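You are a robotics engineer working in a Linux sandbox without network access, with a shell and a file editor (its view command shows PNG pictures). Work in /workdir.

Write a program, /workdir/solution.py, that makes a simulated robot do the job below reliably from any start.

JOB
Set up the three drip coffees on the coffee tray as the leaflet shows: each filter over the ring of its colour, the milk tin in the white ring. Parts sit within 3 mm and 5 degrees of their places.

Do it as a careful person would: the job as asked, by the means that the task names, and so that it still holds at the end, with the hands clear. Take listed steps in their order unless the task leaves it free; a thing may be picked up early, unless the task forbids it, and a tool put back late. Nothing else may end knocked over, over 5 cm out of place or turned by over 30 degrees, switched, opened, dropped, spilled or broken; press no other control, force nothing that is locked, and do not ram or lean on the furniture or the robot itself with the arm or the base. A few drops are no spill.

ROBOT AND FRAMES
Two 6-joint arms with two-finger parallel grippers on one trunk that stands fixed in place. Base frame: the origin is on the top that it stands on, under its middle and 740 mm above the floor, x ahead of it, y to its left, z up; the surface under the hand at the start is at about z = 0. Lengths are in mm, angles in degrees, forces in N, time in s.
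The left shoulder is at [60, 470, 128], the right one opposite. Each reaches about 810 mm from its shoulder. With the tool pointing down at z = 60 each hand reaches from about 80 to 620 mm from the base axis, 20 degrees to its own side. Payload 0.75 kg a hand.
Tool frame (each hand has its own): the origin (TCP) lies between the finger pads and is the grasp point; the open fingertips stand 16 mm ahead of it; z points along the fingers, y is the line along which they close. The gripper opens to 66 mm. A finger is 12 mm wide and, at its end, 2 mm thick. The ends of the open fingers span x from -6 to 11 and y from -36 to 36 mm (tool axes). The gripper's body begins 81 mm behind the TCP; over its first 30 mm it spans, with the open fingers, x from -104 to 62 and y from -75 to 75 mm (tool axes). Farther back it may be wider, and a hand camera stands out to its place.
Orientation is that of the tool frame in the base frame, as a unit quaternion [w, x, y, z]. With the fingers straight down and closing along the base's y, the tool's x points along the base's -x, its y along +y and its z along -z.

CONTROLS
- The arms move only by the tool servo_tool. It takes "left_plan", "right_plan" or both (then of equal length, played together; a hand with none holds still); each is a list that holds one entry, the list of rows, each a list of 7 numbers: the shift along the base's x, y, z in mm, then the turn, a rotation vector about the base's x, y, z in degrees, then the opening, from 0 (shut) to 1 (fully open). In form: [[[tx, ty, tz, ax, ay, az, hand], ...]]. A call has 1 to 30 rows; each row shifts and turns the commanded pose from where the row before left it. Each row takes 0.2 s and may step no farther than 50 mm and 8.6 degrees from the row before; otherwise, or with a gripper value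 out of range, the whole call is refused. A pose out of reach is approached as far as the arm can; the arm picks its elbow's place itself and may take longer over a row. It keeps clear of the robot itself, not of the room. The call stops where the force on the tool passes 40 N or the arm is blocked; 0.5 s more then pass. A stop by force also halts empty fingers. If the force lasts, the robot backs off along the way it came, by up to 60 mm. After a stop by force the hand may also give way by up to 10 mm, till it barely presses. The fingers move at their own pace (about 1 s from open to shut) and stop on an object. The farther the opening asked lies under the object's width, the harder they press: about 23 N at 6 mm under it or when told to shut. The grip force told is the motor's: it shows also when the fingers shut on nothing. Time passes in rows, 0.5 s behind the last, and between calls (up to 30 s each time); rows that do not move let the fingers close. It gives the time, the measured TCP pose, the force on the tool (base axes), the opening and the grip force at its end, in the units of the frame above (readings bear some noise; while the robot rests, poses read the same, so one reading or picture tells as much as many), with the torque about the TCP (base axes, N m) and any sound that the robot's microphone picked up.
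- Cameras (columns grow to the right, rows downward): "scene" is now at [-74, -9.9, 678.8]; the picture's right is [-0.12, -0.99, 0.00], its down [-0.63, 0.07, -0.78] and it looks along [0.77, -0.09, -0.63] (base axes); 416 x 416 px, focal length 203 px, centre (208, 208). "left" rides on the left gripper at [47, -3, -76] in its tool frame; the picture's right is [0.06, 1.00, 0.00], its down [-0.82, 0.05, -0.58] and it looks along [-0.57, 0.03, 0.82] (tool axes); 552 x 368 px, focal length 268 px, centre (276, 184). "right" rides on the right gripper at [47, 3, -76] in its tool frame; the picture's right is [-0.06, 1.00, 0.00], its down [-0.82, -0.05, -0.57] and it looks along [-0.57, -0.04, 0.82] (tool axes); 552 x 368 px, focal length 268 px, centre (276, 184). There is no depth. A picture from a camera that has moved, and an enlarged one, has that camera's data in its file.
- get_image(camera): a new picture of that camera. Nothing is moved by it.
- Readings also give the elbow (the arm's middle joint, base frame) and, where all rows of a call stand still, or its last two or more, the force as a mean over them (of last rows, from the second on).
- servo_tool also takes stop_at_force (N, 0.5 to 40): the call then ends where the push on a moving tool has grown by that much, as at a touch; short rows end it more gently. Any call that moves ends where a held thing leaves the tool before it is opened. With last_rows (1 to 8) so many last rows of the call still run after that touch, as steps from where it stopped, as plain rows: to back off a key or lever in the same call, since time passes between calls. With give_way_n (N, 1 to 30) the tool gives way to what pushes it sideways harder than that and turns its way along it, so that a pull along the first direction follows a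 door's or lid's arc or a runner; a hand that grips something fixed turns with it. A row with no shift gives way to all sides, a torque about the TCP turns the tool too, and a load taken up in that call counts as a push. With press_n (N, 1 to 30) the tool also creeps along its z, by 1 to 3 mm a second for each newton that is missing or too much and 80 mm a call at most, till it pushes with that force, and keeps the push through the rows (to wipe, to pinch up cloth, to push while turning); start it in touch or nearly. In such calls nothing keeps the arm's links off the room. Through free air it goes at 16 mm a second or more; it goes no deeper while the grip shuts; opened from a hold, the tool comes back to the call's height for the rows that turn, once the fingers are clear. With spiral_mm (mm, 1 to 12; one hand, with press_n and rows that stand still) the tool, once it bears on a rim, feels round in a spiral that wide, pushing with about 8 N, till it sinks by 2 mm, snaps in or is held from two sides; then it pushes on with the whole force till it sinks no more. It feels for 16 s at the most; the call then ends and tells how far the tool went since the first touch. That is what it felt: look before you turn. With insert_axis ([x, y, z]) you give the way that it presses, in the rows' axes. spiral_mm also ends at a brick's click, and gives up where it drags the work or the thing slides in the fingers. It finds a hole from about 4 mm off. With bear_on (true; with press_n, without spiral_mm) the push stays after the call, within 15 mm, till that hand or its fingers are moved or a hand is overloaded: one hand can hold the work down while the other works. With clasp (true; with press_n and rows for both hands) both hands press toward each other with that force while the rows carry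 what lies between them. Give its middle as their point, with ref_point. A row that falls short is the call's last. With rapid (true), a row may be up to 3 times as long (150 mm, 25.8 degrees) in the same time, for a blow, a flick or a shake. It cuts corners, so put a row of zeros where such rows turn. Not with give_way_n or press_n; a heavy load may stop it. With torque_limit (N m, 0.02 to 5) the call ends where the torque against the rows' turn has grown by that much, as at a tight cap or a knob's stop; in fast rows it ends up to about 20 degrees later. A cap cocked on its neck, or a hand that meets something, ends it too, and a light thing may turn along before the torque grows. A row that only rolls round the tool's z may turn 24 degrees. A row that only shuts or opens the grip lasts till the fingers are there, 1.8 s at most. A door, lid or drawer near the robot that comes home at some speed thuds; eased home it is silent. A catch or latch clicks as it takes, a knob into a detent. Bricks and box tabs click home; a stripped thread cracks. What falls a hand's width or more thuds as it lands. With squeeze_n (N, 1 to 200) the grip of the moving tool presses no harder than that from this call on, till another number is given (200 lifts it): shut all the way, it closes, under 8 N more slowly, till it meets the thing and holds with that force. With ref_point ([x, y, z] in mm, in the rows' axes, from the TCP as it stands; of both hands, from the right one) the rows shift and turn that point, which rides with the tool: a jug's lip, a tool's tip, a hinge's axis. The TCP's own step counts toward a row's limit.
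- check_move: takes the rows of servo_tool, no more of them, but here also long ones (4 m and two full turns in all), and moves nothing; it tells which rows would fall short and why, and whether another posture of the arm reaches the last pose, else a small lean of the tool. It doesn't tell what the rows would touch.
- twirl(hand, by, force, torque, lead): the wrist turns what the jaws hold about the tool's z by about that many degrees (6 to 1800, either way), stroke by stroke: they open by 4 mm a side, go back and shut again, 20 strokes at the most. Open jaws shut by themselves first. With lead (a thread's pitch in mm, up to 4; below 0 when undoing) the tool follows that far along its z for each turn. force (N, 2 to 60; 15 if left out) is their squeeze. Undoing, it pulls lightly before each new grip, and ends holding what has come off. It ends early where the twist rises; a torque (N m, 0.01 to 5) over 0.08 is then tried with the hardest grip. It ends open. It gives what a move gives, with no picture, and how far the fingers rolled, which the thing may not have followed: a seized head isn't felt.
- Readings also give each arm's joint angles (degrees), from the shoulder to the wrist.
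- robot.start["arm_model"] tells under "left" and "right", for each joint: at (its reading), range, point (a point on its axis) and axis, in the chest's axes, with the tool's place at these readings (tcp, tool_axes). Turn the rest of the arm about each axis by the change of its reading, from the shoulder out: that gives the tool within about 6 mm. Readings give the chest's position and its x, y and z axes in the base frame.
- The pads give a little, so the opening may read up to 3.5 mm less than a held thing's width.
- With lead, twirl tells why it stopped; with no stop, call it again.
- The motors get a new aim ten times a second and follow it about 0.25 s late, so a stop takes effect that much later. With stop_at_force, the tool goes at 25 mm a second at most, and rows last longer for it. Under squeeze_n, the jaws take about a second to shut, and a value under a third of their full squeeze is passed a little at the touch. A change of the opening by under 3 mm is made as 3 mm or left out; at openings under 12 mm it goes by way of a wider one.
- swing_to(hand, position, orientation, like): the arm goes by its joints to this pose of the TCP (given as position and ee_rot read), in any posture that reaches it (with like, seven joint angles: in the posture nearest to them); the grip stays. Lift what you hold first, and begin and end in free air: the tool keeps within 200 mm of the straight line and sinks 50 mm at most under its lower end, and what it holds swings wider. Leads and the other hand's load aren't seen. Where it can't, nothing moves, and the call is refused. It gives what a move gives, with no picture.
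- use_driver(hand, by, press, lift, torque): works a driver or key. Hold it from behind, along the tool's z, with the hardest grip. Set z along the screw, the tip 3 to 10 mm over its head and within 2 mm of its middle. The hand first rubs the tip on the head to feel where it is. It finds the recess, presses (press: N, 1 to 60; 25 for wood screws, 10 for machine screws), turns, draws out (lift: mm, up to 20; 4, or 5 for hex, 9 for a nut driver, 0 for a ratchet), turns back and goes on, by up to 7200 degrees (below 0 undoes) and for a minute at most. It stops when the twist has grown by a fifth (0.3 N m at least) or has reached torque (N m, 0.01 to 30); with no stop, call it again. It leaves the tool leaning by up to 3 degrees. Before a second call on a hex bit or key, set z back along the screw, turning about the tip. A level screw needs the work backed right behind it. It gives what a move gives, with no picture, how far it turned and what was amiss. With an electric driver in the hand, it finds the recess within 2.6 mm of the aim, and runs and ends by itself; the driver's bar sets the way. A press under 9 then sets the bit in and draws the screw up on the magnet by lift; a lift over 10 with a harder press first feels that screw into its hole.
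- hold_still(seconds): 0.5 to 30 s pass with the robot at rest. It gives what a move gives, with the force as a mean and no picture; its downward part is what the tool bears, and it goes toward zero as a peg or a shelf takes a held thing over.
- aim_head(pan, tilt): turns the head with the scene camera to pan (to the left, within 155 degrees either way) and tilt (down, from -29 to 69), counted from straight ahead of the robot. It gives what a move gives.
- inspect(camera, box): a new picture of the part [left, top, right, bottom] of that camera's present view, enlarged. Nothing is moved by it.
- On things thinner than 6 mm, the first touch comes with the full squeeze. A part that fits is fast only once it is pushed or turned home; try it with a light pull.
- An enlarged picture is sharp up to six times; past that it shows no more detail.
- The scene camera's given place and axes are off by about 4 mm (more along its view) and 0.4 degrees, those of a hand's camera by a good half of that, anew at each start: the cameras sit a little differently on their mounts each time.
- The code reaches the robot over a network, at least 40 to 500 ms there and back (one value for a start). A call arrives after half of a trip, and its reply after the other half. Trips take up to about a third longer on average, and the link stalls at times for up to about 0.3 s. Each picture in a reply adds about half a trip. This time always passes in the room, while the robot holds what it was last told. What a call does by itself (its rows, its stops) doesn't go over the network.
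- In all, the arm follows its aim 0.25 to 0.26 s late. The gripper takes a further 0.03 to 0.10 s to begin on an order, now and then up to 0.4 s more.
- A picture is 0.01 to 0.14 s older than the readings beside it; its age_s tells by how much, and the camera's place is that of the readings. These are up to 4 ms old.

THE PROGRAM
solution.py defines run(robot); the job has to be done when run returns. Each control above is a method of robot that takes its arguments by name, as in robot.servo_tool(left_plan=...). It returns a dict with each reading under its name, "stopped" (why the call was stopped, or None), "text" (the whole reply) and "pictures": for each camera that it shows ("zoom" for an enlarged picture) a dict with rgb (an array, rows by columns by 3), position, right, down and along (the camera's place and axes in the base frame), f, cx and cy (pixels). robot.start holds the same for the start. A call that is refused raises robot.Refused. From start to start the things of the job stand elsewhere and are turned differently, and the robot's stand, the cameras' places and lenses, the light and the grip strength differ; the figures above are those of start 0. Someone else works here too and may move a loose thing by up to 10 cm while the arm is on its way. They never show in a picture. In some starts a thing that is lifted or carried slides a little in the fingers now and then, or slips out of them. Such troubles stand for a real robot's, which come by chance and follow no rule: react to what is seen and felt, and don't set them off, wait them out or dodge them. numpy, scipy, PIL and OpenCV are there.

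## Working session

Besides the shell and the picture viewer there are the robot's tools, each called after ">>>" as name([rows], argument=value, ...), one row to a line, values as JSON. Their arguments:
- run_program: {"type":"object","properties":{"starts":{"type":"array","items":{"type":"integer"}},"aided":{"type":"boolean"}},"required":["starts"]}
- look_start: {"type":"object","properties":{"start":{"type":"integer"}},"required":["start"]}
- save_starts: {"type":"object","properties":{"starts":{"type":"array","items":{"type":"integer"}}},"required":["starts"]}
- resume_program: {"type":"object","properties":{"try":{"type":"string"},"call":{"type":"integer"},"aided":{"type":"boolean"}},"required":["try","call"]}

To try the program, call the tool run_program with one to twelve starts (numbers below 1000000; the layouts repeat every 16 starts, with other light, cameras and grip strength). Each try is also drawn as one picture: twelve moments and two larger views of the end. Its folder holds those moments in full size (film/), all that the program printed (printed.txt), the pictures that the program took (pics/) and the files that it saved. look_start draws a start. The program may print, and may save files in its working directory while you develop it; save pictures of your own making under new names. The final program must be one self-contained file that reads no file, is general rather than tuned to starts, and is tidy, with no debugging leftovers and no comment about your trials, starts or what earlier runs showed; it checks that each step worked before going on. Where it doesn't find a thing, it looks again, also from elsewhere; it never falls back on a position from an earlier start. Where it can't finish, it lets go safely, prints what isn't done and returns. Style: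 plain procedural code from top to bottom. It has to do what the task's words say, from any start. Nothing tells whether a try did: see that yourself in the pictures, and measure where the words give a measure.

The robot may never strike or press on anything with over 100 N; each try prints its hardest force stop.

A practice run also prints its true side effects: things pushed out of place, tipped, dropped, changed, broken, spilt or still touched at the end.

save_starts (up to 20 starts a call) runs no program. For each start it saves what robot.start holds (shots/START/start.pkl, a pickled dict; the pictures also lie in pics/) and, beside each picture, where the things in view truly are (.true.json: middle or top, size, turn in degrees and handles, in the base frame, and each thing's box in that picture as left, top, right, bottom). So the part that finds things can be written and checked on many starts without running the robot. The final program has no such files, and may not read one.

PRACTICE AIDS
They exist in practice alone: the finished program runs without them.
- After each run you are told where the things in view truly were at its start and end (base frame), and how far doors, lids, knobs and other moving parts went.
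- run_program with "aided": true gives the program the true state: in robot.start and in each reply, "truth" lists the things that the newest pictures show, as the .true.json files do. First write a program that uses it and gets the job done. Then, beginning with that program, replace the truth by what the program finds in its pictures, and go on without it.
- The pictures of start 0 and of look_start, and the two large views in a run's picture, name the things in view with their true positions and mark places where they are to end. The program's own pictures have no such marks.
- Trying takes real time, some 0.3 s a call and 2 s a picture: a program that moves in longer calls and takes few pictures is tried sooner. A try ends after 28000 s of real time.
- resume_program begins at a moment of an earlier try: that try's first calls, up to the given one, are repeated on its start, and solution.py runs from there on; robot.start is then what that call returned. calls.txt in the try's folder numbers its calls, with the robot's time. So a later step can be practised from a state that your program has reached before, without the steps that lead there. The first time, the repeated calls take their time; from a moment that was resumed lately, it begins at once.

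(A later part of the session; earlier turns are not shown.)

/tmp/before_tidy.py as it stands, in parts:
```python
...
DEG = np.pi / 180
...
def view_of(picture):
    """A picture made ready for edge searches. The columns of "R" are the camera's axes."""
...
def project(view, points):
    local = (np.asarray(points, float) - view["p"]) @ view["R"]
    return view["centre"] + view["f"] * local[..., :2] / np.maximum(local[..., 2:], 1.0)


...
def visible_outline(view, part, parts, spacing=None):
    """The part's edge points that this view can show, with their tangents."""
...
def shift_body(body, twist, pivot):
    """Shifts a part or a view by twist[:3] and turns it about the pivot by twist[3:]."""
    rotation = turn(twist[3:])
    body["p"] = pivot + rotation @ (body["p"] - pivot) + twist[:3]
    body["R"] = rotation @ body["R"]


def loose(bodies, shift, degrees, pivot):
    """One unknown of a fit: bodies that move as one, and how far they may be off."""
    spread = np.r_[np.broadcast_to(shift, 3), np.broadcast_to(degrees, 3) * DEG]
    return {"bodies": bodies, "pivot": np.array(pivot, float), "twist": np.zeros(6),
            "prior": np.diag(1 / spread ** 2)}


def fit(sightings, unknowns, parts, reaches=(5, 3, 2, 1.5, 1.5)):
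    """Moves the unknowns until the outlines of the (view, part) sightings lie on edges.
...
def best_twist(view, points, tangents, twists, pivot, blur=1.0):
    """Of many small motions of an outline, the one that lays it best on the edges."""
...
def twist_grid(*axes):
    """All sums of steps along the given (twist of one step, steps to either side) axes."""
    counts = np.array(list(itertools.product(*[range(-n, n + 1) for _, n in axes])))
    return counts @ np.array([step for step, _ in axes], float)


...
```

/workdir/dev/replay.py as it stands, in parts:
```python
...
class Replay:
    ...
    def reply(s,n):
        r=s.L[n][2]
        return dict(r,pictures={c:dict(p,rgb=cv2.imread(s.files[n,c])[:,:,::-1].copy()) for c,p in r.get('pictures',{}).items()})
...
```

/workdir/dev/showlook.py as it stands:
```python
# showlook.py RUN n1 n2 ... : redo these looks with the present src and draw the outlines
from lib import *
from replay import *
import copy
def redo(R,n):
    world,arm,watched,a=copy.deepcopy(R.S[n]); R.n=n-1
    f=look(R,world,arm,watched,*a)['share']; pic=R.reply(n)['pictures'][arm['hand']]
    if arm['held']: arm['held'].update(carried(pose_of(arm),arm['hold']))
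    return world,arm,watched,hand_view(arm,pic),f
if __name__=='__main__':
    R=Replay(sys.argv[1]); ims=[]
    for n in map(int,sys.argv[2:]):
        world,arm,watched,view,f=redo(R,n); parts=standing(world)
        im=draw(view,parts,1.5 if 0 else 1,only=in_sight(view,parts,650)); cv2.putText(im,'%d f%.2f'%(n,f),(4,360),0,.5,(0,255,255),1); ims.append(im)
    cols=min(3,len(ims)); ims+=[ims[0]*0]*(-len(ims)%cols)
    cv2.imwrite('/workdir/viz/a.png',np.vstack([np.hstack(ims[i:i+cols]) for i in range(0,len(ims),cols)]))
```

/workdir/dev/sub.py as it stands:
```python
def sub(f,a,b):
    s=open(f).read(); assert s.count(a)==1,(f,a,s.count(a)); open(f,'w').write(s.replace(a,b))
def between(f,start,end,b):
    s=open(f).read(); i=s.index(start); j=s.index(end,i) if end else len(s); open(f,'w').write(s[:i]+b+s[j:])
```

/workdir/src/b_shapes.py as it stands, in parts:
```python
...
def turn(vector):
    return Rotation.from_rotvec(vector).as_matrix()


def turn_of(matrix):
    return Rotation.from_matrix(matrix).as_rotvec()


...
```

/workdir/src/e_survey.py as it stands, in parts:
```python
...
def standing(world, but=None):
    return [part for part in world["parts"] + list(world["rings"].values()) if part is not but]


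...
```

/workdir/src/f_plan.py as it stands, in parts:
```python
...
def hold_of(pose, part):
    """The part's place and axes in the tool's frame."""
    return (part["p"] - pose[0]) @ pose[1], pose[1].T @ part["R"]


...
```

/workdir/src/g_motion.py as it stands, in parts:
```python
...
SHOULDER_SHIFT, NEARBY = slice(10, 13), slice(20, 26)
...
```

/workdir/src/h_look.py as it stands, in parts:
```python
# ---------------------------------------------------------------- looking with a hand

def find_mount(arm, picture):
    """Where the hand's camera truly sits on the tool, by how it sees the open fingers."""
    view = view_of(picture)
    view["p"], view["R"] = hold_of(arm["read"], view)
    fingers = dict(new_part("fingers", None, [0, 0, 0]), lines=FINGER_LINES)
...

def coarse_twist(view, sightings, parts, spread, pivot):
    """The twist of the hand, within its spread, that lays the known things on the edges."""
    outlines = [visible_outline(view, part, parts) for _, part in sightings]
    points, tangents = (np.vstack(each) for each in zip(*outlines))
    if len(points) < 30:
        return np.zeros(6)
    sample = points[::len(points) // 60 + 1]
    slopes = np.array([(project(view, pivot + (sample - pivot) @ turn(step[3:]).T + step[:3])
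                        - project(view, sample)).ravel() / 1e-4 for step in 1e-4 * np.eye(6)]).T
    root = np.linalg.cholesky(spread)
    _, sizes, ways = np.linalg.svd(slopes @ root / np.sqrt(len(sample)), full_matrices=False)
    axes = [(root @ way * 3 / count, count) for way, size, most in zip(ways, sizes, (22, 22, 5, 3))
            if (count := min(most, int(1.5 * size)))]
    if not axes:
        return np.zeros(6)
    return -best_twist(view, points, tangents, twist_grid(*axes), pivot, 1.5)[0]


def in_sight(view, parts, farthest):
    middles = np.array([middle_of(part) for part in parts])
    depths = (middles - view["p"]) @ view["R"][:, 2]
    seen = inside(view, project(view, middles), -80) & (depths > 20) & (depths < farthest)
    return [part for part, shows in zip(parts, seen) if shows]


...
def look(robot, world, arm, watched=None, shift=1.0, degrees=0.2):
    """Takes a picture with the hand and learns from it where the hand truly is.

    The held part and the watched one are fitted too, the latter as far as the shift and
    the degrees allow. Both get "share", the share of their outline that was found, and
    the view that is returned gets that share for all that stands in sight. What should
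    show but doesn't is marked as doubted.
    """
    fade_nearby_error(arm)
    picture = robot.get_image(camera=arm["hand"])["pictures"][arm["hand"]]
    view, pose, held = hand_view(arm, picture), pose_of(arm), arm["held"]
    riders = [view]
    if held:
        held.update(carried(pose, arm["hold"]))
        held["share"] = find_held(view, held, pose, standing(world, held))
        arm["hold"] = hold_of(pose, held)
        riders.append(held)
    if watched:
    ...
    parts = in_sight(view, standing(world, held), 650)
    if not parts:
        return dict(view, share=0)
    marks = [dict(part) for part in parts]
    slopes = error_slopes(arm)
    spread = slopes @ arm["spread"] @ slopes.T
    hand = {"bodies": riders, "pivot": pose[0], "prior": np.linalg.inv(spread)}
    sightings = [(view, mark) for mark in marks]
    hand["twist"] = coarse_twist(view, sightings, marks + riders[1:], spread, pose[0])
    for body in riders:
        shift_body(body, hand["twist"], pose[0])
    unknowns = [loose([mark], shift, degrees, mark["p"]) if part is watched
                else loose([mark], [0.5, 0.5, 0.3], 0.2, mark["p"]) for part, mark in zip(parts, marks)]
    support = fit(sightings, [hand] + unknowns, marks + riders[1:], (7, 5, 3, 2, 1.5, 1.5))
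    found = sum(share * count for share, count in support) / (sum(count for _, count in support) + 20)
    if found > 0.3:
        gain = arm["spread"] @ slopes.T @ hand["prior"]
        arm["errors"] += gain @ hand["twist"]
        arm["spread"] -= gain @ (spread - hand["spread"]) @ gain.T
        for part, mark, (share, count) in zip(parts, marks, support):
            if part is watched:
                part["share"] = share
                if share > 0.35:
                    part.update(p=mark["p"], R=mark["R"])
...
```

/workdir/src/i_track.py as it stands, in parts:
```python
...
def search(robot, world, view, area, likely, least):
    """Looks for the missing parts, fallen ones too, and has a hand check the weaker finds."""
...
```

View /workdir/runs/025_start137/film.png

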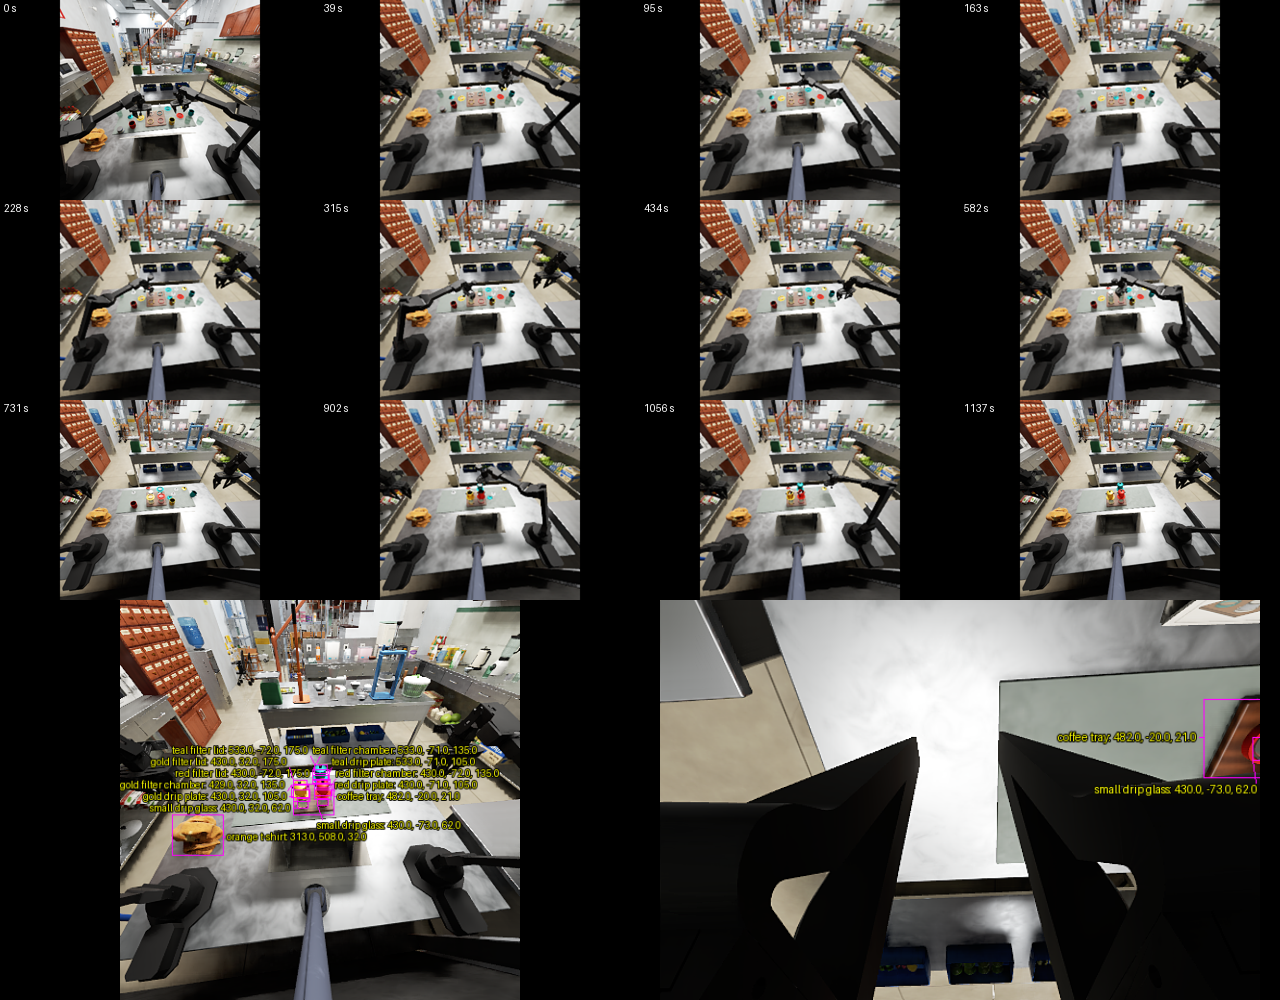

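```bash
cd /workdir; cat > dev/offs.py <<'EOF'
# offs.py RUNPREFIX..: the program's last measure of each placed part, by kind, ring and lean
import sys,glob,re,numpy as np,collections
rows=[]
for pre in sys.argv[1:]:
  for f in sorted(glob.glob(f'/workdir/runs/{pre}*/notes.txt')):
    for l in open(f):
        m=re.search(r'MOVE t\d+ (\w+):\w* \[.*?\] -> (\w+) (\w+) lean (\d+)',l)
        if m: cur=m.groups()
        m=re.search(r'(ok|REDO) off \[\s*(\S+)\s+(\S+?)\s*\] dz (\S+) tilt (\S+)',l)
        if m: rows.append((f.split('/')[3],cur[0],cur[1],cur[2],int(cur[3]),m[1],float(m[2]),float(m[3]),float(m[4]),float(m[5])))
for k in 'tin glass plate chamber disc lid'.split():
    R=[r for r in rows if r[1]==k]; o=np.array([np.hypot(r[6],r[7]) for r in R])
    print(k,len(R),'median %.1f p90 %.1f max %.1f'%(np.median(o),np.percentile(o,90),o.max()),'redo',sum(r[5]=='REDO' for r in R),' kept >2:',[(r[0][2:3]+'_'+r[0][9:],r[2],r[4],round(float(x),1)) for r,x in zip(R,o) if x>2 and r[5]=='ok'])
R=[r for r in rows if r[1]=='disc']
for lo,hi in((0,10),(10,20),(20,26),(26,33),(33,45),(45,90)):
    for hand in('left','right'):
        S=np.array([r[6:8] for r in R if lo<=r[4]<hi and r[3]==hand])
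        if len(S): print('disc lean',lo,hi,hand,len(S),'mean',S.mean(0).round(1),'sd',S.std(0).round(1),'rms %.1f'%np.sqrt((S**2).sum(1).mean()))
EOF
python dev/offs.py 023 024 025; grep -A12 "MOVE.*-> teal" runs/025_start132/notes.txt | grep -E "MOVE|off|held.*(chamber|plate|glass) " | cut -c1-190; cat dev/track.py | head -30
```

```text
tin 33 median 0.7 p90 1.1 max 1.2 redo 0  kept >2: []
glass 104 median 0.7 p90 1.0 max 2.0 redo 3  kept >2: []
plate 97 median 0.6 p90 1.6 max 2.2 redo 1  kept >2: [('3_116', 'red', 8, 2.1), ('4_127', 'gold', 14, 2.1), ('5_129', 'red', 0, 2.2)]
chamber 102 median 0.7 p90 1.6 max 2.5 redo 7  kept >2: [('5_140', 'gold', 32, 2.1)]
disc 93 median 1.0 p90 2.0 max 5.5 redo 1  kept >2: [('4_122', 'teal', 44, 2.0), ('4_123', 'teal', 32, 2.3), ('4_126', 'gold', 24, 2.0), ('4_126', 'red', 14, 2.6), ('5_128', 'teal', 32, 2.4), ('5_129', 'red', 8, 2.1), ('5_135', 'gold', 36, 2.4), ('5_137', 'teal', 32, 3.0), ('5_140', 'teal', 32, 2.6)]
lid 92 median 0.7 p90 1.3 max 2.1 redo 0  kept >2: [('3_120', 'red', 19, 2.1)]
disc lean 0 10 right 7 mean [-0.4 -0.8] sd [0.5 0.7] rms 1.2
disc lean 10 20 left 11 mean [0.2 0.1] sd [0.8 0.7] rms 1.1
disc lean 10 20 right 25 mean [0.3 0.1] sd [0.7 0.7] rms 1.1
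disc lean 20 26 left 9 mean [-0.4  0.1] sd [0.8 0.8] rms 1.2
disc lean 20 26 right 3 mean [ 0.1 -0.4] sd [0.7 0.7] rms 1.0
disc lean 26 33 left 3 mean [ 0.5 -1. ] sd [0.8 0.3] rms 1.4
disc lean 26 33 right 24 mean [0.1 0.7] sd [0.9 0.9] rms 1.5
disc lean 33 45 left 9 mean [ 0.5 -0.7] sd [1.4 1.6] rms 2.3
disc lean 33 45 right 1 mean [-2.  -0.3] sd [0. 0.] rms 2.0
disc lean 45 90 right 1 mean [-1.1  0.3] sd [0. 0.] rms 1.1
131 MOVE t300 glass: [ 409. -454.    8.] -> teal right lean 19 take 0 put 0 cost 1
155    ok off [ 0.  -0.5] dz 0.0 tilt 0.3  
155 MOVE t346 glass: [350. 196.   7.] -> gold left lean 24 take 0 put 0 cost 2
203 MOVE t438 plate:teal [ 671. -197.    5.] -> teal right lean 48 take 0 put 0 cost 12
217    look f0.76 d[-0.4  0.4 -0. ] [0.  0.  0.1] held 0.82 [-0.1  0.  -0.1] [-0.  -0.1  0. ] w55.2 glass 0.77 [-0.1  0.1  0.5] [-0.  0. -0.]
221    look f0.78 d[-0.3 -0.2  0.1] [-0.  0. -0.] held 0.80 [-0.  -0.   0.1] [ 0.1 -0.  -0.1] w55.2 glass 0.94 [0.8 0.2 0.1] [-0.   0.1  0. ]
224    ok off [-0.3  0.5] dz 0.3 tilt 0.1  
224 MOVE t474 plate:gold [505.  93.   8.] -> gold left lean 24 take 0 put 0 cost 2
273 MOVE t567 chamber:teal [ 525. -469.    6.] -> teal right lean 24 take 8 put -4 cost 2
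288    look f0.81 d[-0.1  0.5  0. ] [0. 0. 0.] held 0.70 [-0.5 -0.3  0.7] [ 0.4 -0.3  0.7] w55.7 plate 0.87 [-0.1 -0.2 -0.2] [0. 0. 0.]
293    look f0.80 d[-0.1 -0.   0. ] [-0.  0.  0.] held 0.70 [-0.1 -0.   0.1] [ 0. -0.  0.] w55.7 plate 0.93 [ 0.   0.2 -0.1] [0. 0. 0.]
296    ok off [-1.6 -1.1] dz -0.3 tilt 0.1 yaw -0.9 
296 MOVE t609 chamber:gold [ 402. -225.    8.] -> gold right lean 24 take -60 put 15 cost 5
342 MOVE t691 disc: [ 491. -232.    8.] -> teal right lean 24 take 8 put 0 cost 6
355    look f0.76 d[-0.2  0.4  0.2] [0.1 0.  0. ] held 0.88 [ 0.   0.  -0.2] [-0.1  0.   0. ] w12.0 chamber 0.91 [ 0.1 -0.2 -0. ] [ 0. -0. -0.]
369    look f0.84 d[ 0.1  0.4 -0.1] [-0. -0.  0.] held 0.82 [ 0.6  0.1 -1.1] [-0.2  0.1  0.1] w12.0 chamber 0.87 [-0.1  0.3  0.3] [ 0.   0.2 -0. ]
373    ok off [-0.5 -1.3] dz 0.4 tilt 0.2  
373 MOVE t740 disc: [668. 226.   7.] -> gold left lean 44 take 0 put 0 cost 19
439 MOVE t856 lid:teal [ 576. -234.    8.] -> teal right lean 28 take 8 put 0 cost 3
456    look f0.74 d[-0.1  0.3 -0.1] [0. 0. 0.] held 0.68 [-0.1 -0.1 -0.2] [ 0.1 -0.3 -0.1] w14.6 chamber 0.86 [-0.1  0.   0.2] [ 0.  0. -0.]
461    look f0.76 d[-0.   0.3 -0.2] [-0. -0.  0.] held 0.69 [-0.1  0.   0.1] [-0.  -0.3  0. ] w14.6 chamber 0.72 [-0.4 -0.3  0. ] [ 0.  0. -0.]
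464    ok off [-1.6 -1. ] dz -0.1 tilt 0.4  
464 MOVE t899 lid:gold [ 651. -478.    5.] -> gold right lean 24 take 0 put 0 cost 2
# track.py RUN... : changes of parts on the tray over time (needs aided run)
import pickle,sys,re,numpy as np
def placed(truth):
    tray=[t for t in truth if 'tray' in t['name']]
    out={}
    for t in truth:
        c=np.array(t['centre']); k=[k for k in('glass','tin','plate','chamber','disc','lid') if k in t['name'].split()]
        if not k or not TR: continue
        d=(c[:2]-TR[0])@TR[1]
        if np.abs(np.abs(d)-52).max()<8 and abs(c[2]-dict(glass=62,tin=48,plate=105,chamber=135,disc=142,lid=175)[k[0]])<3.5:
            ring={(1,1):'white',(1,-1):'teal',(-1,1):'gold',(-1,-1):'red'}[tuple(np.sign(d).astype(int))]
            out[k[0]+':'+ring]=(d-52*np.sign(d),(t['yaw']-TR[2]+90)%180-90 if k[0]=='chamber' else 0,t['tilt'],c[2])
    return out
for run in sys.argv[1:]:
    L,S,H=pickle.load(open(f'/workdir/runs/{run}/log.pkl','rb')); TR=None; last={}; hist={}
    notes=open(f'/workdir/runs/{run}/notes.txt').read().split('\n')
    moves=[(int(l.split()[0]),l.split()[3].split(':')[0]+':'+l.split('->')[1].split()[0]) for l in notes if ' MOVE ' in l]
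    oks=[(int(l.split()[0]),l.split('off')[1]) for l in notes if 'ok off' in l]
    for n,(name,kw,r) in enumerate(L):
        if not r.get('pictures'): continue
        for t in r.get('truth',[]):
            if 'tray' in t['name']: a=np.radians(t['yaw']-90); TR=(np.array(t['centre'][:2]),np.array([[np.cos(a),-np.sin(a)],[np.sin(a),np.cos(a)]]),t['yaw'])
        for k,v in placed(r.get('truth',[])).items():
            if k not in last or np.abs(v[0]-last[k][0]).max()>.1 or abs(v[1]-last[k][1])>.5 or v[2]!=last[k][2]:
                mv=[m for c,m in moves if c<n][-1]
                hist.setdefault(k,[]).append('%d%s(%.0f,%.0f%s%s)'%(n,'' if mv==k else '['+mv+']',*v[0],' y%d'%v[1] if 'cham' in k else '',' t%d'%v[2] if v[2] else '')); last[k]=v
    print('==',run)
    for k,h in hist.items():
        est=[o for c,o in oks if [m for cc,m in moves if cc<c][-1]==k]
        print('  %-13s'%k,' '.join(h),'| est',re.sub(' +',' ',est[-1]) if est else '')
```

```bash
cd /workdir; sed -n 1,48p runs/025_start140/notes.txt | cut -c1-170; cd dev; cat > t75.py <<'EOF'
# the camera mounts that were found, per run: share and shift from the given place (camera axes)
from lib import *
from replay import *
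for run in sys.argv[1:]:
    R=Replay(run); seen={}; out=[]
    for n in sorted(k for k in R.S if isinstance(k,int)):
        arm=R.S[n][1]
        if R.L[n-1][0]=='get_image' and R.L[n-1][1]['camera']==arm['hand'] and n<40:
            pic=R.reply(n-1)['pictures'][arm['hand']]; v=view_of(pic); p0,R0=hold_of(arm['read'],v)
            s,(p,Rm)=find_mount(arm,pic); out.append('%s@%d %.2f %s'%(arm['hand'][0],n-1,s,((p-p0)@R0).round(1)))
    print(run[4:],' | '.join(out),flush=True)
EOF
OMP_NUM_THREADS=1 python t75.py $(cd ../runs; ls -d 025*)
```

```text
 13 FOUND 16 least 0.67
 16    look f0.84 d[ 0.5 -1.4  0.3] [ 0.2 -0.2 -0.2]
 18    look f0.88 d[ 0.2  1.1 -0.8] [-0.   0.1 -0.1]
 22    look f0.56 d[-10.2   8.8  12.4] [ 3.6 -0.8  1.8]
 24    look f0.63 d[ 3.2 -3.5 -4.4] [-0.1  0.2 -0.4]
 24 MOVE t51 lid:red [653.  35.   8.] -> [485. 244.   8.] left lean 48 take 0 put -16 cost 25
 28    look f0.64 d[ 0.2  0.5 -2. ] [0.1 0.1 0.1] lid 0.74 [-0.1 -0.1  0.1] [ 0. -0.  0.]
 33    ease 4 [0.3 0.7 0.2] tilt 0.7
 36    look f0.74 d[0.5 0.3 0.1] [ 0.  -0.   0.1] held 0.76 [-0.7  0.2 -0.2] [ 0.1 -0.3  0. ] w14.7
 39    look f0.79 d[-1.1 -0.2 -1.2] [-0.2  0.2 -0. ] held 0.73 [ 0.1 -0.2  0. ] [ 0.4  0.1 -0.4] w14.7
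 41    ease 2 [-0.2  0.4  0.3] tilt 0.4
 44    look f0.78 d[0.2 0.2 0.1] [ 0.1 -0.1  0.1] lid 0.75 [ 0.4 -0.1  0.4] [-0. -0. -0.]
 44 MOVE t105 tin: [584. 348.   8.] -> white left lean 28 take 0 put 0 cost 3
 46    look f0.78 d[ 0.2 -0.3 -0.1] [-0.   0.1 -0. ] tin 0.79 [-0.2  0.3  0.2] [-0.  -0.2  0. ]
 51    ease 4 [0.3 0.7 1.2] tilt 0.4
 54    look f0.78 d[-0.1 -0.   0.1] [ 0.  0. -0.] held 0.90 [-0.3 -0.   0.2] [-0.1 -0.1 -0. ] w49.2
 57    look f0.76 d[-0.6  0.6  0.5] [ 0. -0. -0.] held 0.85 [-0.   0.   0.1] [-0.  0.  0.] w49.2
 62    ease 5 [ 0.5  0.2 -2.7] tilt 0.4
 63    look f0.72 d[ 0.1 -0.   0.4] [-0.  0.  0.] held 0.83 [ 0.  -0.   0.1] [ 0.   0.2 -0. ] w49.2
 63    ease 0 [ 0.6  0.2 -2.5] tilt 0.5
 66    look f0.79 d[-0.1 -0.1 -0.1] [ 0. -0. -0.] tin 0.78 [-0.1  0.1  0.4] [-0.1 -0.   0. ]
 66    ok off [0.6 0.2] dz 0.4 tilt 0.1  
 66 MOVE t139 glass: [ 360. -406.    8.] -> teal right lean 24 take 0 put 0 cost 2
 70    look f0.57 d[-2.2 -3.9  3.3] [ 0.1  0.1 -0.4] glass 0.45 [ 0.8  1.  -0.6] [-0.3  0.1 -0. ]
 70 AGAIN glass: 0.45>0.68 [-5.  -0.7  4.7] [-1.   0.   0.1]
 75    ease 4 [ 0.6 -0.4 -0.2] tilt 0.2
 78    look f0.63 d[ 0.1 -0.3 -2. ] [ 0.   0.3 -0.1] held 0.70 [-3.2 -0.  -1.7] [-0.  -0.6 -0. ] w56.4
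 82    look f0.42 d[ 1.8 -1.5 -6.5] [-0.6  0.3 -0.1] held 0.74 [ 2.3 -0.1 -1.1] [ 0.1  2.  -0. ] w56.4
 94    ease 12 [-0.1  0.6 -0.3] tilt 1.9
 95    look f0.48 d[0.1 0.  0. ] [-0.1 -0.   0.1] held 0.76 [-0.5 -0.5 -2.7] [ 0.3 -0.3 -0.2] w56.1
 97    ease 2 [0.6 0.3 0.9] tilt 2.1
100    look f0.54 d[-0.4  0.4 -0.1] [ 0.1 -0.  -0. ] glass 0.59 [0.5 0.3 2.2] [-0.8 -2.   1.3]
100 AGAIN glass: 0.59>0.75 [-1.3 -1.1  2.6] [-1.1  1.2  0.2]
100 REDO off [-0.3 -0.5] dz 4.8 tilt 2.1  doesn't sit level
100 MOVE t194 glass: [535. -71.  27.] -> teal right lean 28 take 0 put 0 cost 2
102    look f0.64 d[-0.  -0.3  0.3] [ 0.2 -0.   0.1] glass 0.74 [-0.2  0.   0.1] [ 0.3  0.  -0. ]
108    ease 5 [-0.7 -0.1 -0.3] tilt 0.4
111    look f0.56 d[ 0.5 -0.7  0.3] [ 0.1 -0.  -0. ] held 0.72 [-1.2  1.3 -0.4] [-1.   0.6  0.5] w56.7
113    look f0.55 d[ 0.1 -0.5 -0.1] [ 0.1 -0.  -0. ] held 0.73 [ 0.1 -0.  -0.1] [ 0.   0.1 -0. ] w56.7
124    ease 11 [-0.1  0.7  2.4] tilt 0.7
125    look f0.50 d[-0.1 -0.3  0.1] [-0. -0.  0.] held 0.73 [ 0.1 -1.2 -0.7] [ 0.8  0.3 -0.5] w56.7
131    ease 6 [0.1 0.4 2.3] tilt 0.7
134    look f0.56 d[-0.   0.3  0.2] [ 0.2 -0.   0. ] glass 0.60 [ 1.1 -0.2  2.4] [-0.2 -1.9  0.4]
134 AGAIN glass: 0.60>0.75 [-1.3 -1.3  2.6] [-1.3  1.1  0.1]
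134 REDO off [-0.1 -1.1] dz 5.0 tilt 1.6  doesn't sit level
134 MOVE t232 glass: [535. -72.  27.] -> teal right lean 28 take 0 put 0 cost 2
136    look f0.66 d[-0.1 -0.1 -0.1] [-0.   0.   0.1] glass 0.76 [ 0.3 -0.3  0.6] [ 0.1 -0.  -0. ]
143    ease 6 [ 1.  -0.2  0.2] tilt 0.6
start128 l@17 0.90 [0.7 0.8 4.1] | r@23 0.99 [-0.8 -0.8  2.7]
start129 l@17 0.88 [ 1.7 -3.7 -4.1] | r@23 0.99 [-0.5  0.4  0.7]
start131 l@15 0.95 [-1.7 -1.1 -0.8] | r@21 0.98 [-0.4  0.6 -1. ]
start132 l@17 0.98 [-0.2  0.8  3.7] | r@23 0.98 [-0.8 -0.1  2. ]
start133 l@17 0.94 [ 0.2  1.5 -4.3] | r@23 0.97 [0.8 0.3 1.1]
start134 l@17 0.98 [ 0.2 -0.7  0.4] | r@23 0.99 [-3.6 -0.9  4.1]
start135 l@15 0.96 [ 0.5 -1.5  1.9] | r@21 0.99 [2.1 1.  3.8]
start136 l@17 0.97 [ 0.4 -0.1 -0.4] | r@23 0.99 [-0.8  0.3  4. ]
start137 l@15 0.95 [-1.7  1.1 -2.9] | r@21 0.90 [0.4 1.  0.9]
start138 l@17 0.97 [ 0.9  0.  -0.7] | r@23 0.94 [-0.5 -0.7  1.5]
start139 l@17 0.93 [ 1.3 -0.1 -2.4] | r@23 0.95 [-0.2  0.1 -0.5]
start140 l@15 0.95 [ 1.8 -0.8  2. ] | r@21 0.96 [-1.3 -1.5  0.2]
```

```bash
cd /workdir/dev; cat > t76.py <<'EOF'
# t76.py RUN n..: redo looks with a wide-open prior for the hand; how far does the pose move, and how well does it fit
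from showlook import *
R=Replay(sys.argv[1])
for n in map(int,sys.argv[2:]):
    world,arm,watched,view,f=redo(R,n); parts=[p for p in in_sight(view,standing(world,arm['held']),650)]; best=[]
    for along in(-9,-6,-3,0,3,6,9):
        v=dict(view); v['p']=v['p']+along*v['R'][:,2]; marks=[dict(p) for p in parts]
        sup=fit([(v,m) for m in marks],[loose([v],8,2,v['p'])]+[loose([m],[.5,.5,.3],.2,m['p']) for m in marks],marks,(7,5,3,2,1.5,1.5))
        best.append((sum(s*c for s,c in sup)/(sum(c for _,c in sup)+20),along,v))
    s,along,v=max(best,key=lambda b:b[0])
    print(n,arm['hand'],'f %.2f'%f,'free %.2f'%s,'from',along,'cam shift (cam axes)',((v['p']-view['p'])@view['R']).round(1),'turn',(turn_of(view['R'].T@v['R'])/DEG).round(1),'all',[round(float(b[0]),2) for b in best],'focal',round(view['f'],1))
EOF
OMP_NUM_THREADS=1 python t76.py 025_start140 16 22 24 70 82 100 134 245 266 373 608; OMP_NUM_THREADS=1 python showlook.py 025_start140 22 24 70 82 100 266
```

```text
16 left f 0.84 free 0.85 from 6 cam shift (cam axes) [-0.1 -0.1  0.1] turn [-0.  0. -0.] all [0.84, 0.84, 0.84, 0.84, 0.84, 0.85, 0.84] focal 267.7
22 right f 0.56 free 0.74 from 9 cam shift (cam axes) [-10.6  -3.9   6.6] turn [-0.2  1.9  1.3] all [0.54, 0.56, 0.59, 0.58, 0.63, 0.6, 0.74] focal 267.7
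24 right f 0.63 free 0.76 from 0 cam shift (cam axes) [-4.9 -5.2  3.1] turn [-0.6  0.7  0.9] all [0.55, 0.74, 0.74, 0.76, 0.76, 0.74, 0.55] focal 267.7
70 right f 0.57 free 0.73 from 6 cam shift (cam axes) [-4.2 -2.3  5.9] turn [-0.2  0.8  0.9] all [0.54, 0.59, 0.58, 0.64, 0.73, 0.73, 0.62] focal 267.7
82 right f 0.42 free 0.56 from -3 cam shift (cam axes) [-2.  -4.3 -2. ] turn [-1.5  0.3  0.2] all [0.37, 0.41, 0.56, 0.54, 0.52, 0.4, 0.36] focal 267.7
100 right f 0.54 free 0.56 from -3 cam shift (cam axes) [-0.4 -3.2  0.5] turn [-0.8  0.2  0. ] all [0.46, 0.46, 0.56, 0.55, 0.56, 0.44, 0.37] focal 267.7
134 right f 0.56 free 0.61 from -3 cam shift (cam axes) [-1.4 -4.2  0.9] turn [-0.9  0.4  0.3] all [0.46, 0.53, 0.61, 0.61, 0.61, 0.55, 0.42] focal 267.7
245 right f 0.64 free 0.79 from 0 cam shift (cam axes) [-4.8 -1.6  4.3] turn [-0.2  1.2  0.7] all [0.53, 0.66, 0.73, 0.79, 0.79, 0.79, 0.79] focal 267.7
266 right f 0.35 free 0.40 from 3 cam shift (cam axes) [-1.5  0.3  4.8] turn [0.4 0.  1.4] all [0.39, 0.38, 0.39, 0.35, 0.4, 0.38, 0.36] focal 267.7
373 right f 0.52 free 0.78 from 0 cam shift (cam axes) [-1.8 -2.1  5.3] turn [0.1 0.2 0.9] all [0.45, 0.46, 0.63, 0.78, 0.76, 0.63, 0.64] focal 267.7
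608 right f 0.43 free 0.77 from 6 cam shift (cam axes) [-0.5  1.9  7.9] turn [1.9 0.2 1. ] all [0.34, 0.64, 0.64, 0.64, 0.77, 0.77, 0.5] focal 267.7
```

View /workdir/viz/a.png

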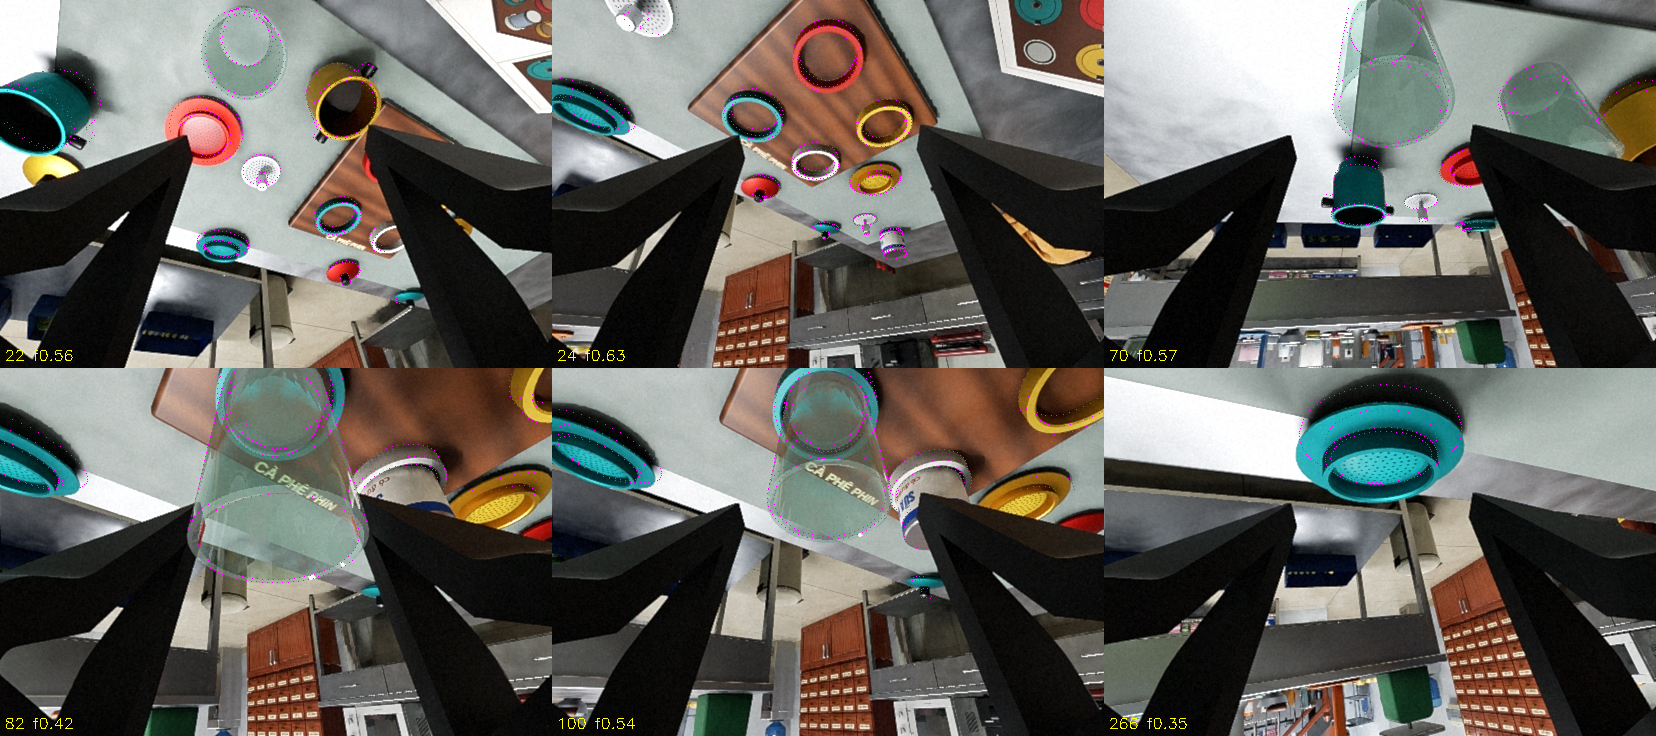

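```bash
cd /workdir/dev; cat > e1.py <<'EOF'
from sub import *
H='../src/h_look.py'
between(H,'def coarse_twist(','def in_sight','''def overall_share(support):
    return sum(share * count for share, count in support) / (sum(count for _, count in support) + 20)


def unsure_ways(view, points, spread, pivot):
    """The hand's spread as six twists, and by how many pixels each moves the points, largest first."""
    sample = points[::len(points) // 60 + 1]
    slopes = np.array([(project(view, pivot + (sample - pivot) @ turn(step[3:]).T + step[:3])
                        - project(view, sample)).ravel() / 1e-4 for step in 1e-4 * np.eye(6)]).T
    root = np.linalg.cholesky(spread)
    _, sizes, ways = np.linalg.svd(slopes @ root / np.sqrt(len(sample)), full_matrices=False)
    return ways @ root.T, sizes


def fitted_twist(view, parts, spread, pivot, twist):
    """Fits the hand from that twist on. Returns the share of the outlines found, and the twist."""
    trial = dict(view)
    shift_body(trial, twist, pivot)
    hand = {"bodies": [trial], "pivot": pivot, "prior": np.linalg.inv(spread), "twist": twist}
    support = fit([(trial, part) for part in parts], [hand], parts, HAND_REACHES)
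    return overall_share(support), hand["twist"]


def rough_twist(view, parts, riders, spread, pivot):
    """The twist of the hand, within its spread, that lays the known things on the edges.

    While the hand is very unsure, a fit can settle on a wrong pose; so it is begun anew
    from all around for as long as that makes it better.
    """
    outlines = [visible_outline(view, part, parts + riders) for part in parts]
    points, tangents = (np.vstack(each) for each in zip(*outlines))
    if len(points) < 30:
        return np.zeros(6)
    ways, sizes = unsure_ways(view, points, spread, pivot)
    axes = [(way * 3 / count, count) for way, size, most in zip(ways, sizes, (22, 22, 5, 3))
            if (count := min(most, int(1.5 * size)))]
    if not axes:
        return np.zeros(6)
    twist = -best_twist(view, points, tangents, twist_grid(*axes), pivot, 1.5)[0]
    hops = [side * way * min(2, 5 / size) for way, size in zip(ways[2:], sizes[2:]) if size > 1
            for side in (1, -1)]
    share = 0
    while hops:
        better, onward = max((fitted_twist(view, parts, spread, pivot, twist + hop) for hop in [0] + hops),
                             key=lambda result: result[0])
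        if better < share + 0.02:
            break
        share, twist = better, onward
    return twist


''')
sub(H,'''    hand["twist"] = coarse_twist(view, sightings, marks + riders[1:], spread, pose[0])
''','''    hand["twist"] = rough_twist(view, marks, riders[1:], spread, pose[0])
''')
sub(H,'''marks + riders[1:], (7, 5, 3, 2, 1.5, 1.5))
    found = sum(share * count for share, count in support) / (sum(count for _, count in support) + 20)
''','''marks + riders[1:], HAND_REACHES)
    found = overall_share(support)
''')
sub(H,'''looking with a hand

''','''looking with a hand

HAND_REACHES = (7, 5, 3, 2, 1.5, 1.5)


''')
EOF
python e1.py; rm e1.py
cat > t77.py <<'EOF'
# replay the logged looks of each run in sequence for the arm's errors only: old share > new share, first N per hand
from lib import *
from replay import *
import copy,time,re
N=int(sys.argv[1])
for run in sys.argv[2:]:
    R=Replay(run); old={int(l.split()[0]):float(l.split()[2][1:]) for l in open(f'/workdir/runs/{run}/notes.txt') if ' look f' in l}
    out={'left':[],'right':[]}; state={}; t0=time.time(); first=None
    for n in sorted(k for k in R.S if isinstance(k,int)):
        h=R.S[n][1]['hand']
        if len(out[h])>=N: continue
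        world,arm,watched,a=copy.deepcopy(R.S[n]); R.n=n-1
        if h in state:
            e,s,tray=state[h]; arm['errors'],arm['spread']=e,s; arm['errors'][SHOULDER_SHIFT]+=world['tray']['p']-tray
        f=look(R,world,arm,watched,*a)['share']; state[h]=arm['errors'],arm['spread'],world['tray']['p']
        out[h].append('%d>%d%s'%(round(old[n]*100),round(f*100),'!' if abs(f-old[n])>.04 else ''))
    print(run[1:3],run[9:],' '.join(out['left']),'|',' '.join(out['right']),' %.0fs'%(time.time()-t0),flush=True)
EOF
export OMP_NUM_THREADS=1; python t77.py 4 $(cd ../runs; ls -d 025* 024_start11*) > /tmp/a.txt 2>&1 & python t77.py 4 $(cd ../runs; ls -d 023* 024_start12* 024_start13*) > /tmp/b.txt 2>&1; wait; cat /tmp/a.txt /tmp/b.txt
```

```text
24 111 81>81 90>90 80>79 74>74 | 83>83 86>87 73>73 71>71  6s
24 113 61>77! 87>88 80>81 85>85 | 84>84 82>82 84>84 86>85  7s
24 115 83>84 89>89 79>78 74>74 | 78>78 85>84 86>86 85>84  6s
25 128 79>80 88>88 75>75 0>0 | 83>82 83>83 71>72 16>16  6s
25 129 80>80 84>84 82>82 76>76 | 88>88 81>81 87>86 86>86  6s
25 131 71>71 83>83 68>74! 61>73! | 80>80 86>86 87>87 85>85  7s
25 132 79>79 86>86 71>71 65>65 | 85>85 87>87 86>86 83>83  6s
25 133 78>78 88>89 78>79 67>68 | 81>81 86>86 87>87 84>84  5s
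25 134 65>79! 86>85 80>79 74>75 | 86>86 87>87 89>89 88>88  6s
25 135 79>78 88>88 77>84! 75>76 | 57>77! 84>83 82>82 83>83  7s
25 136 83>83 89>89 44>44 79>79 | 80>80 84>84 63>63 0>0  7s
25 137 74>74 84>84 72>72 68>68 | 55>74! 73>75 59>59 62>62  6s
25 138 82>80 89>89 81>82 84>84 | 79>80 87>87 86>86 84>84  7s
25 139 80>81 91>91 48>47 60>60 | 79>79 85>85 73>70 52>47!  6s
25 140 84>84 88>88 64>65 74>74 | 56>82! 63>86! 57>73! 63>71!  7s
23 107 81>81 90>90 86>85 85>85 | 77>76 83>83 75>75 13>32!  6s
23 111 81>81 89>89 84>82 80>80 | 83>83 85>85 73>73 70>70  6s
23 112 81>82 89>89 69>69 51>52 | 79>79 82>81 72>72 0>0  6s
23 113 80>80 88>87 82>82 86>86 | 79>85! 82>82 84>84 86>86  6s
23 114 75>75 86>86 83>83 80>80 | 82>82 86>86 85>85 83>84  6s
23 115 83>83 89>89 79>80 72>71 | 77>78 83>83 87>87 83>83  7s
23 116 73>73 82>81 74>74 73>72 | 80>80 81>81 81>81 80>80  6s
23 117 79>79 89>89 78>78 71>73 | 75>76 82>82 84>84 82>83  5s
23 118 71>72 81>81 76>76 62>60 | 81>81 82>83 84>84 83>82  6s
23 119 72>71 81>81 71>72 64>63 | 78>78 83>83 83>83 85>85  7s
23 120 84>84 88>89 77>76 71>71 | 84>84 85>85 88>88 86>86  7s
23 121 85>85 89>89 58>58 77>77 | 88>88 87>86 73>73 57>57  6s
24 122 79>79 87>87 78>78 81>81 | 84>84 86>86 88>89 86>86  7s
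24 123 76>75 87>87 79>78 77>77 | 84>84 86>87 77>78 52>51  7s
24 124 77>77 82>82 67>66 57>57 | 66>72! 80>79 61>61 56>56  6s
24 125 80>82 89>89 78>78 76>77 | 87>86 88>87 78>76 58>58  6s
24 126 58>64! 81>80 59>73! 66>69 | 69>68 81>81 62>62 54>56  5s
24 127 75>75 84>84 70>71 70>71 | 78>79 82>82 67>67 65>65  5s
24 130 76>76 89>89 81>81 80>80 | 82>82 85>85 71>71 74>75  7s
```

```bash
cd /workdir/dev; cat > t78.py <<'EOF'
# whole sequence of looks with the present src; every 3rd is refitted freely; lists those that then fit much better
from lib import *
from replay import *
import copy,time,re
for run in sys.argv[1:]:
    R=Replay(run); state={}; t0=time.time(); bad=[]; fs=[]
    for k,n in enumerate(sorted(k for k in R.S if isinstance(k,int))[:70]):
        h=R.S[n][1]['hand']; world,arm,watched,a=copy.deepcopy(R.S[n]); R.n=n-1
        if h in state:
            e,s,tray=state[h]; arm['errors'],arm['spread']=e,s; arm['errors'][SHOULDER_SHIFT]+=world['tray']['p']-tray
        view=look(R,world,arm,watched,*a); f=view['share']; state[h]=arm['errors'],arm['spread'],world['tray']['p']; fs.append(f)
        parts=in_sight(view,standing(world,arm['held']),650)
        if k%3 or len(parts)<3 or f>.75: continue
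        best=[]; held=[arm['held']] if arm['held'] else []
        for along in(-6,0,6):
            v=dict(view); v['p']=v['p']+along*v['R'][:,2]; marks=[dict(p) for p in parts]
            sup=fit([(v,m) for m in marks],[loose([v],8,2,v['p'])]+[loose([m],[.5,.5,.3],.2,m['p']) for m in marks],marks+held,HAND_REACHES)
            best.append((overall_share(sup),v))
        s,v=max(best,key=lambda b:b[0])
        if s>f+.08: bad.append('%d%s %.2f>%.2f %.0fmm'%(n,h[0],f,s,np.linalg.norm(v['p']-view['p'])))
    print(run[1:3],run[9:],'median %.2f'%np.median(fs),bad,'%.0fs'%(time.time()-t0),flush=True)
EOF
export OMP_NUM_THREADS=1; python t78.py $(cd ../runs; ls -d 025* ) > /tmp/a.txt 2>&1 & python t78.py $(cd ../runs; ls -d 024_start12* 023_start11[4-9]) > /tmp/b.txt 2>&1; wait; cat /tmp/a.txt /tmp/b.txt
```

```text
25 128 median 0.78 [] 16s
25 129 median 0.75 [] 17s
25 131 median 0.75 ['103r 0.56>0.66 2mm', '122l 0.45>0.57 4mm'] 18s
25 132 median 0.78 [] 17s
25 133 median 0.79 [] 16s
25 134 median 0.79 [] 15s
25 135 median 0.76 [] 16s
25 136 median 0.75 [] 16s
25 137 median 0.70 [] 21s
25 138 median 0.79 [] 17s
25 139 median 0.76 [] 14s
25 140 median 0.77 ['383r 0.26>0.42 4mm'] 16s
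23 114 median 0.76 [] 18s
23 115 median 0.79 [] 17s
23 116 median 0.74 [] 20s
23 117 median 0.76 [] 15s
23 118 median 0.72 [] 20s
23 119 median 0.76 [] 19s
24 122 median 0.80 [] 14s
24 123 median 0.77 [] 16s
24 124 median 0.69 [] 19s
24 125 median 0.78 [] 14s
24 126 median 0.71 [] 18s
24 127 median 0.74 [] 17s
```

```bash
cd /workdir; grep -c hops src/h_look.py; for f in runs/02[345]*/notes.txt; do awk -v f=$(echo $f | cut -d/ -f2) '/ MOVE /{k=$4; l=$0} /REDO off/{printf "%s %s %s", f, k, substr($0, index($0,"off")); pend=1; print ""} /ok off/&&pend{print "        -> ", substr($0, index($0,"off")); pend=0}' $f; done | cut -c1-120; cd dev; OMP_NUM_THREADS=1 python t60.py 025_start139 50 330 180 520 400
```

```text
3
023_start115 chamber:gold off [-1.5 -1.8] dz -0.4 tilt 0.2 yaw -0.8 
        ->  off [-1.1  0.8] dz -0.4 tilt 0.1 yaw 0.1 
023_start116 disc: off [ 3.5 -4.2] dz 3.1 tilt 19.0  doesn't sit level
        ->  off [-0.1 -0.8] dz 0.1 tilt 0.7  
023_start118 chamber:gold off [-0.1  2.3] dz -1.1 tilt 1.3 yaw 0.6 
        ->  off [-0.8  0.9] dz -0.5 tilt 0.2 yaw -0.2 
023_start119 chamber:teal off [ 0.5 -0.5] dz 0.5 tilt 0.2 yaw 3.4 
        ->  off [ 0.3 -0.1] dz 0.4 tilt 0.0 yaw 0.2 
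023_start120 chamber:gold off [-2.4 -0.5] dz -0.1 tilt 0.2 yaw -1.5 
        ->  off [-0.6  1. ] dz -0.5 tilt 0.0 yaw -0.3 
023_start121 chamber:teal off [ 0.5 -2. ] dz -0.1 tilt 0.3 yaw -5.9 is turned
023_start121 chamber:teal off [-0.2 -0.3] dz -0.1 tilt 0.1 yaw -4.5 
        ->  off [-0.7 -0.5] dz -0.0 tilt 0.0 yaw -3.3 
024_start124 plate:red off [-1.3 -1.8] dz 2.2 tilt 4.3  
        ->  off [ 0.7 -0.1] dz 0.4 tilt 1.3  
024_start126 chamber:red off [ 1.6 -1.6] dz -0.6 tilt 0.7 yaw -1.4 
        ->  off [ 1.6 -0.4] dz 0.1 tilt 0.8 yaw 0.1 
025_start140 glass: off [-0.3 -0.5] dz 4.8 tilt 2.1  doesn't sit level
025_start140 glass: off [-0.1 -1.1] dz 5.0 tilt 1.6  doesn't sit level
025_start140 glass: off [1.1 0.4] dz 2.5 tilt 2.1  doesn't sit level
        ->  off [-1.   0.1] dz 2.3 tilt 2.0  
r50 13s lost [] found [('tin', None, [442.0, 278.0, 43.0], [-0.54, -0.23, 0.81], 0.54)] missing []
```

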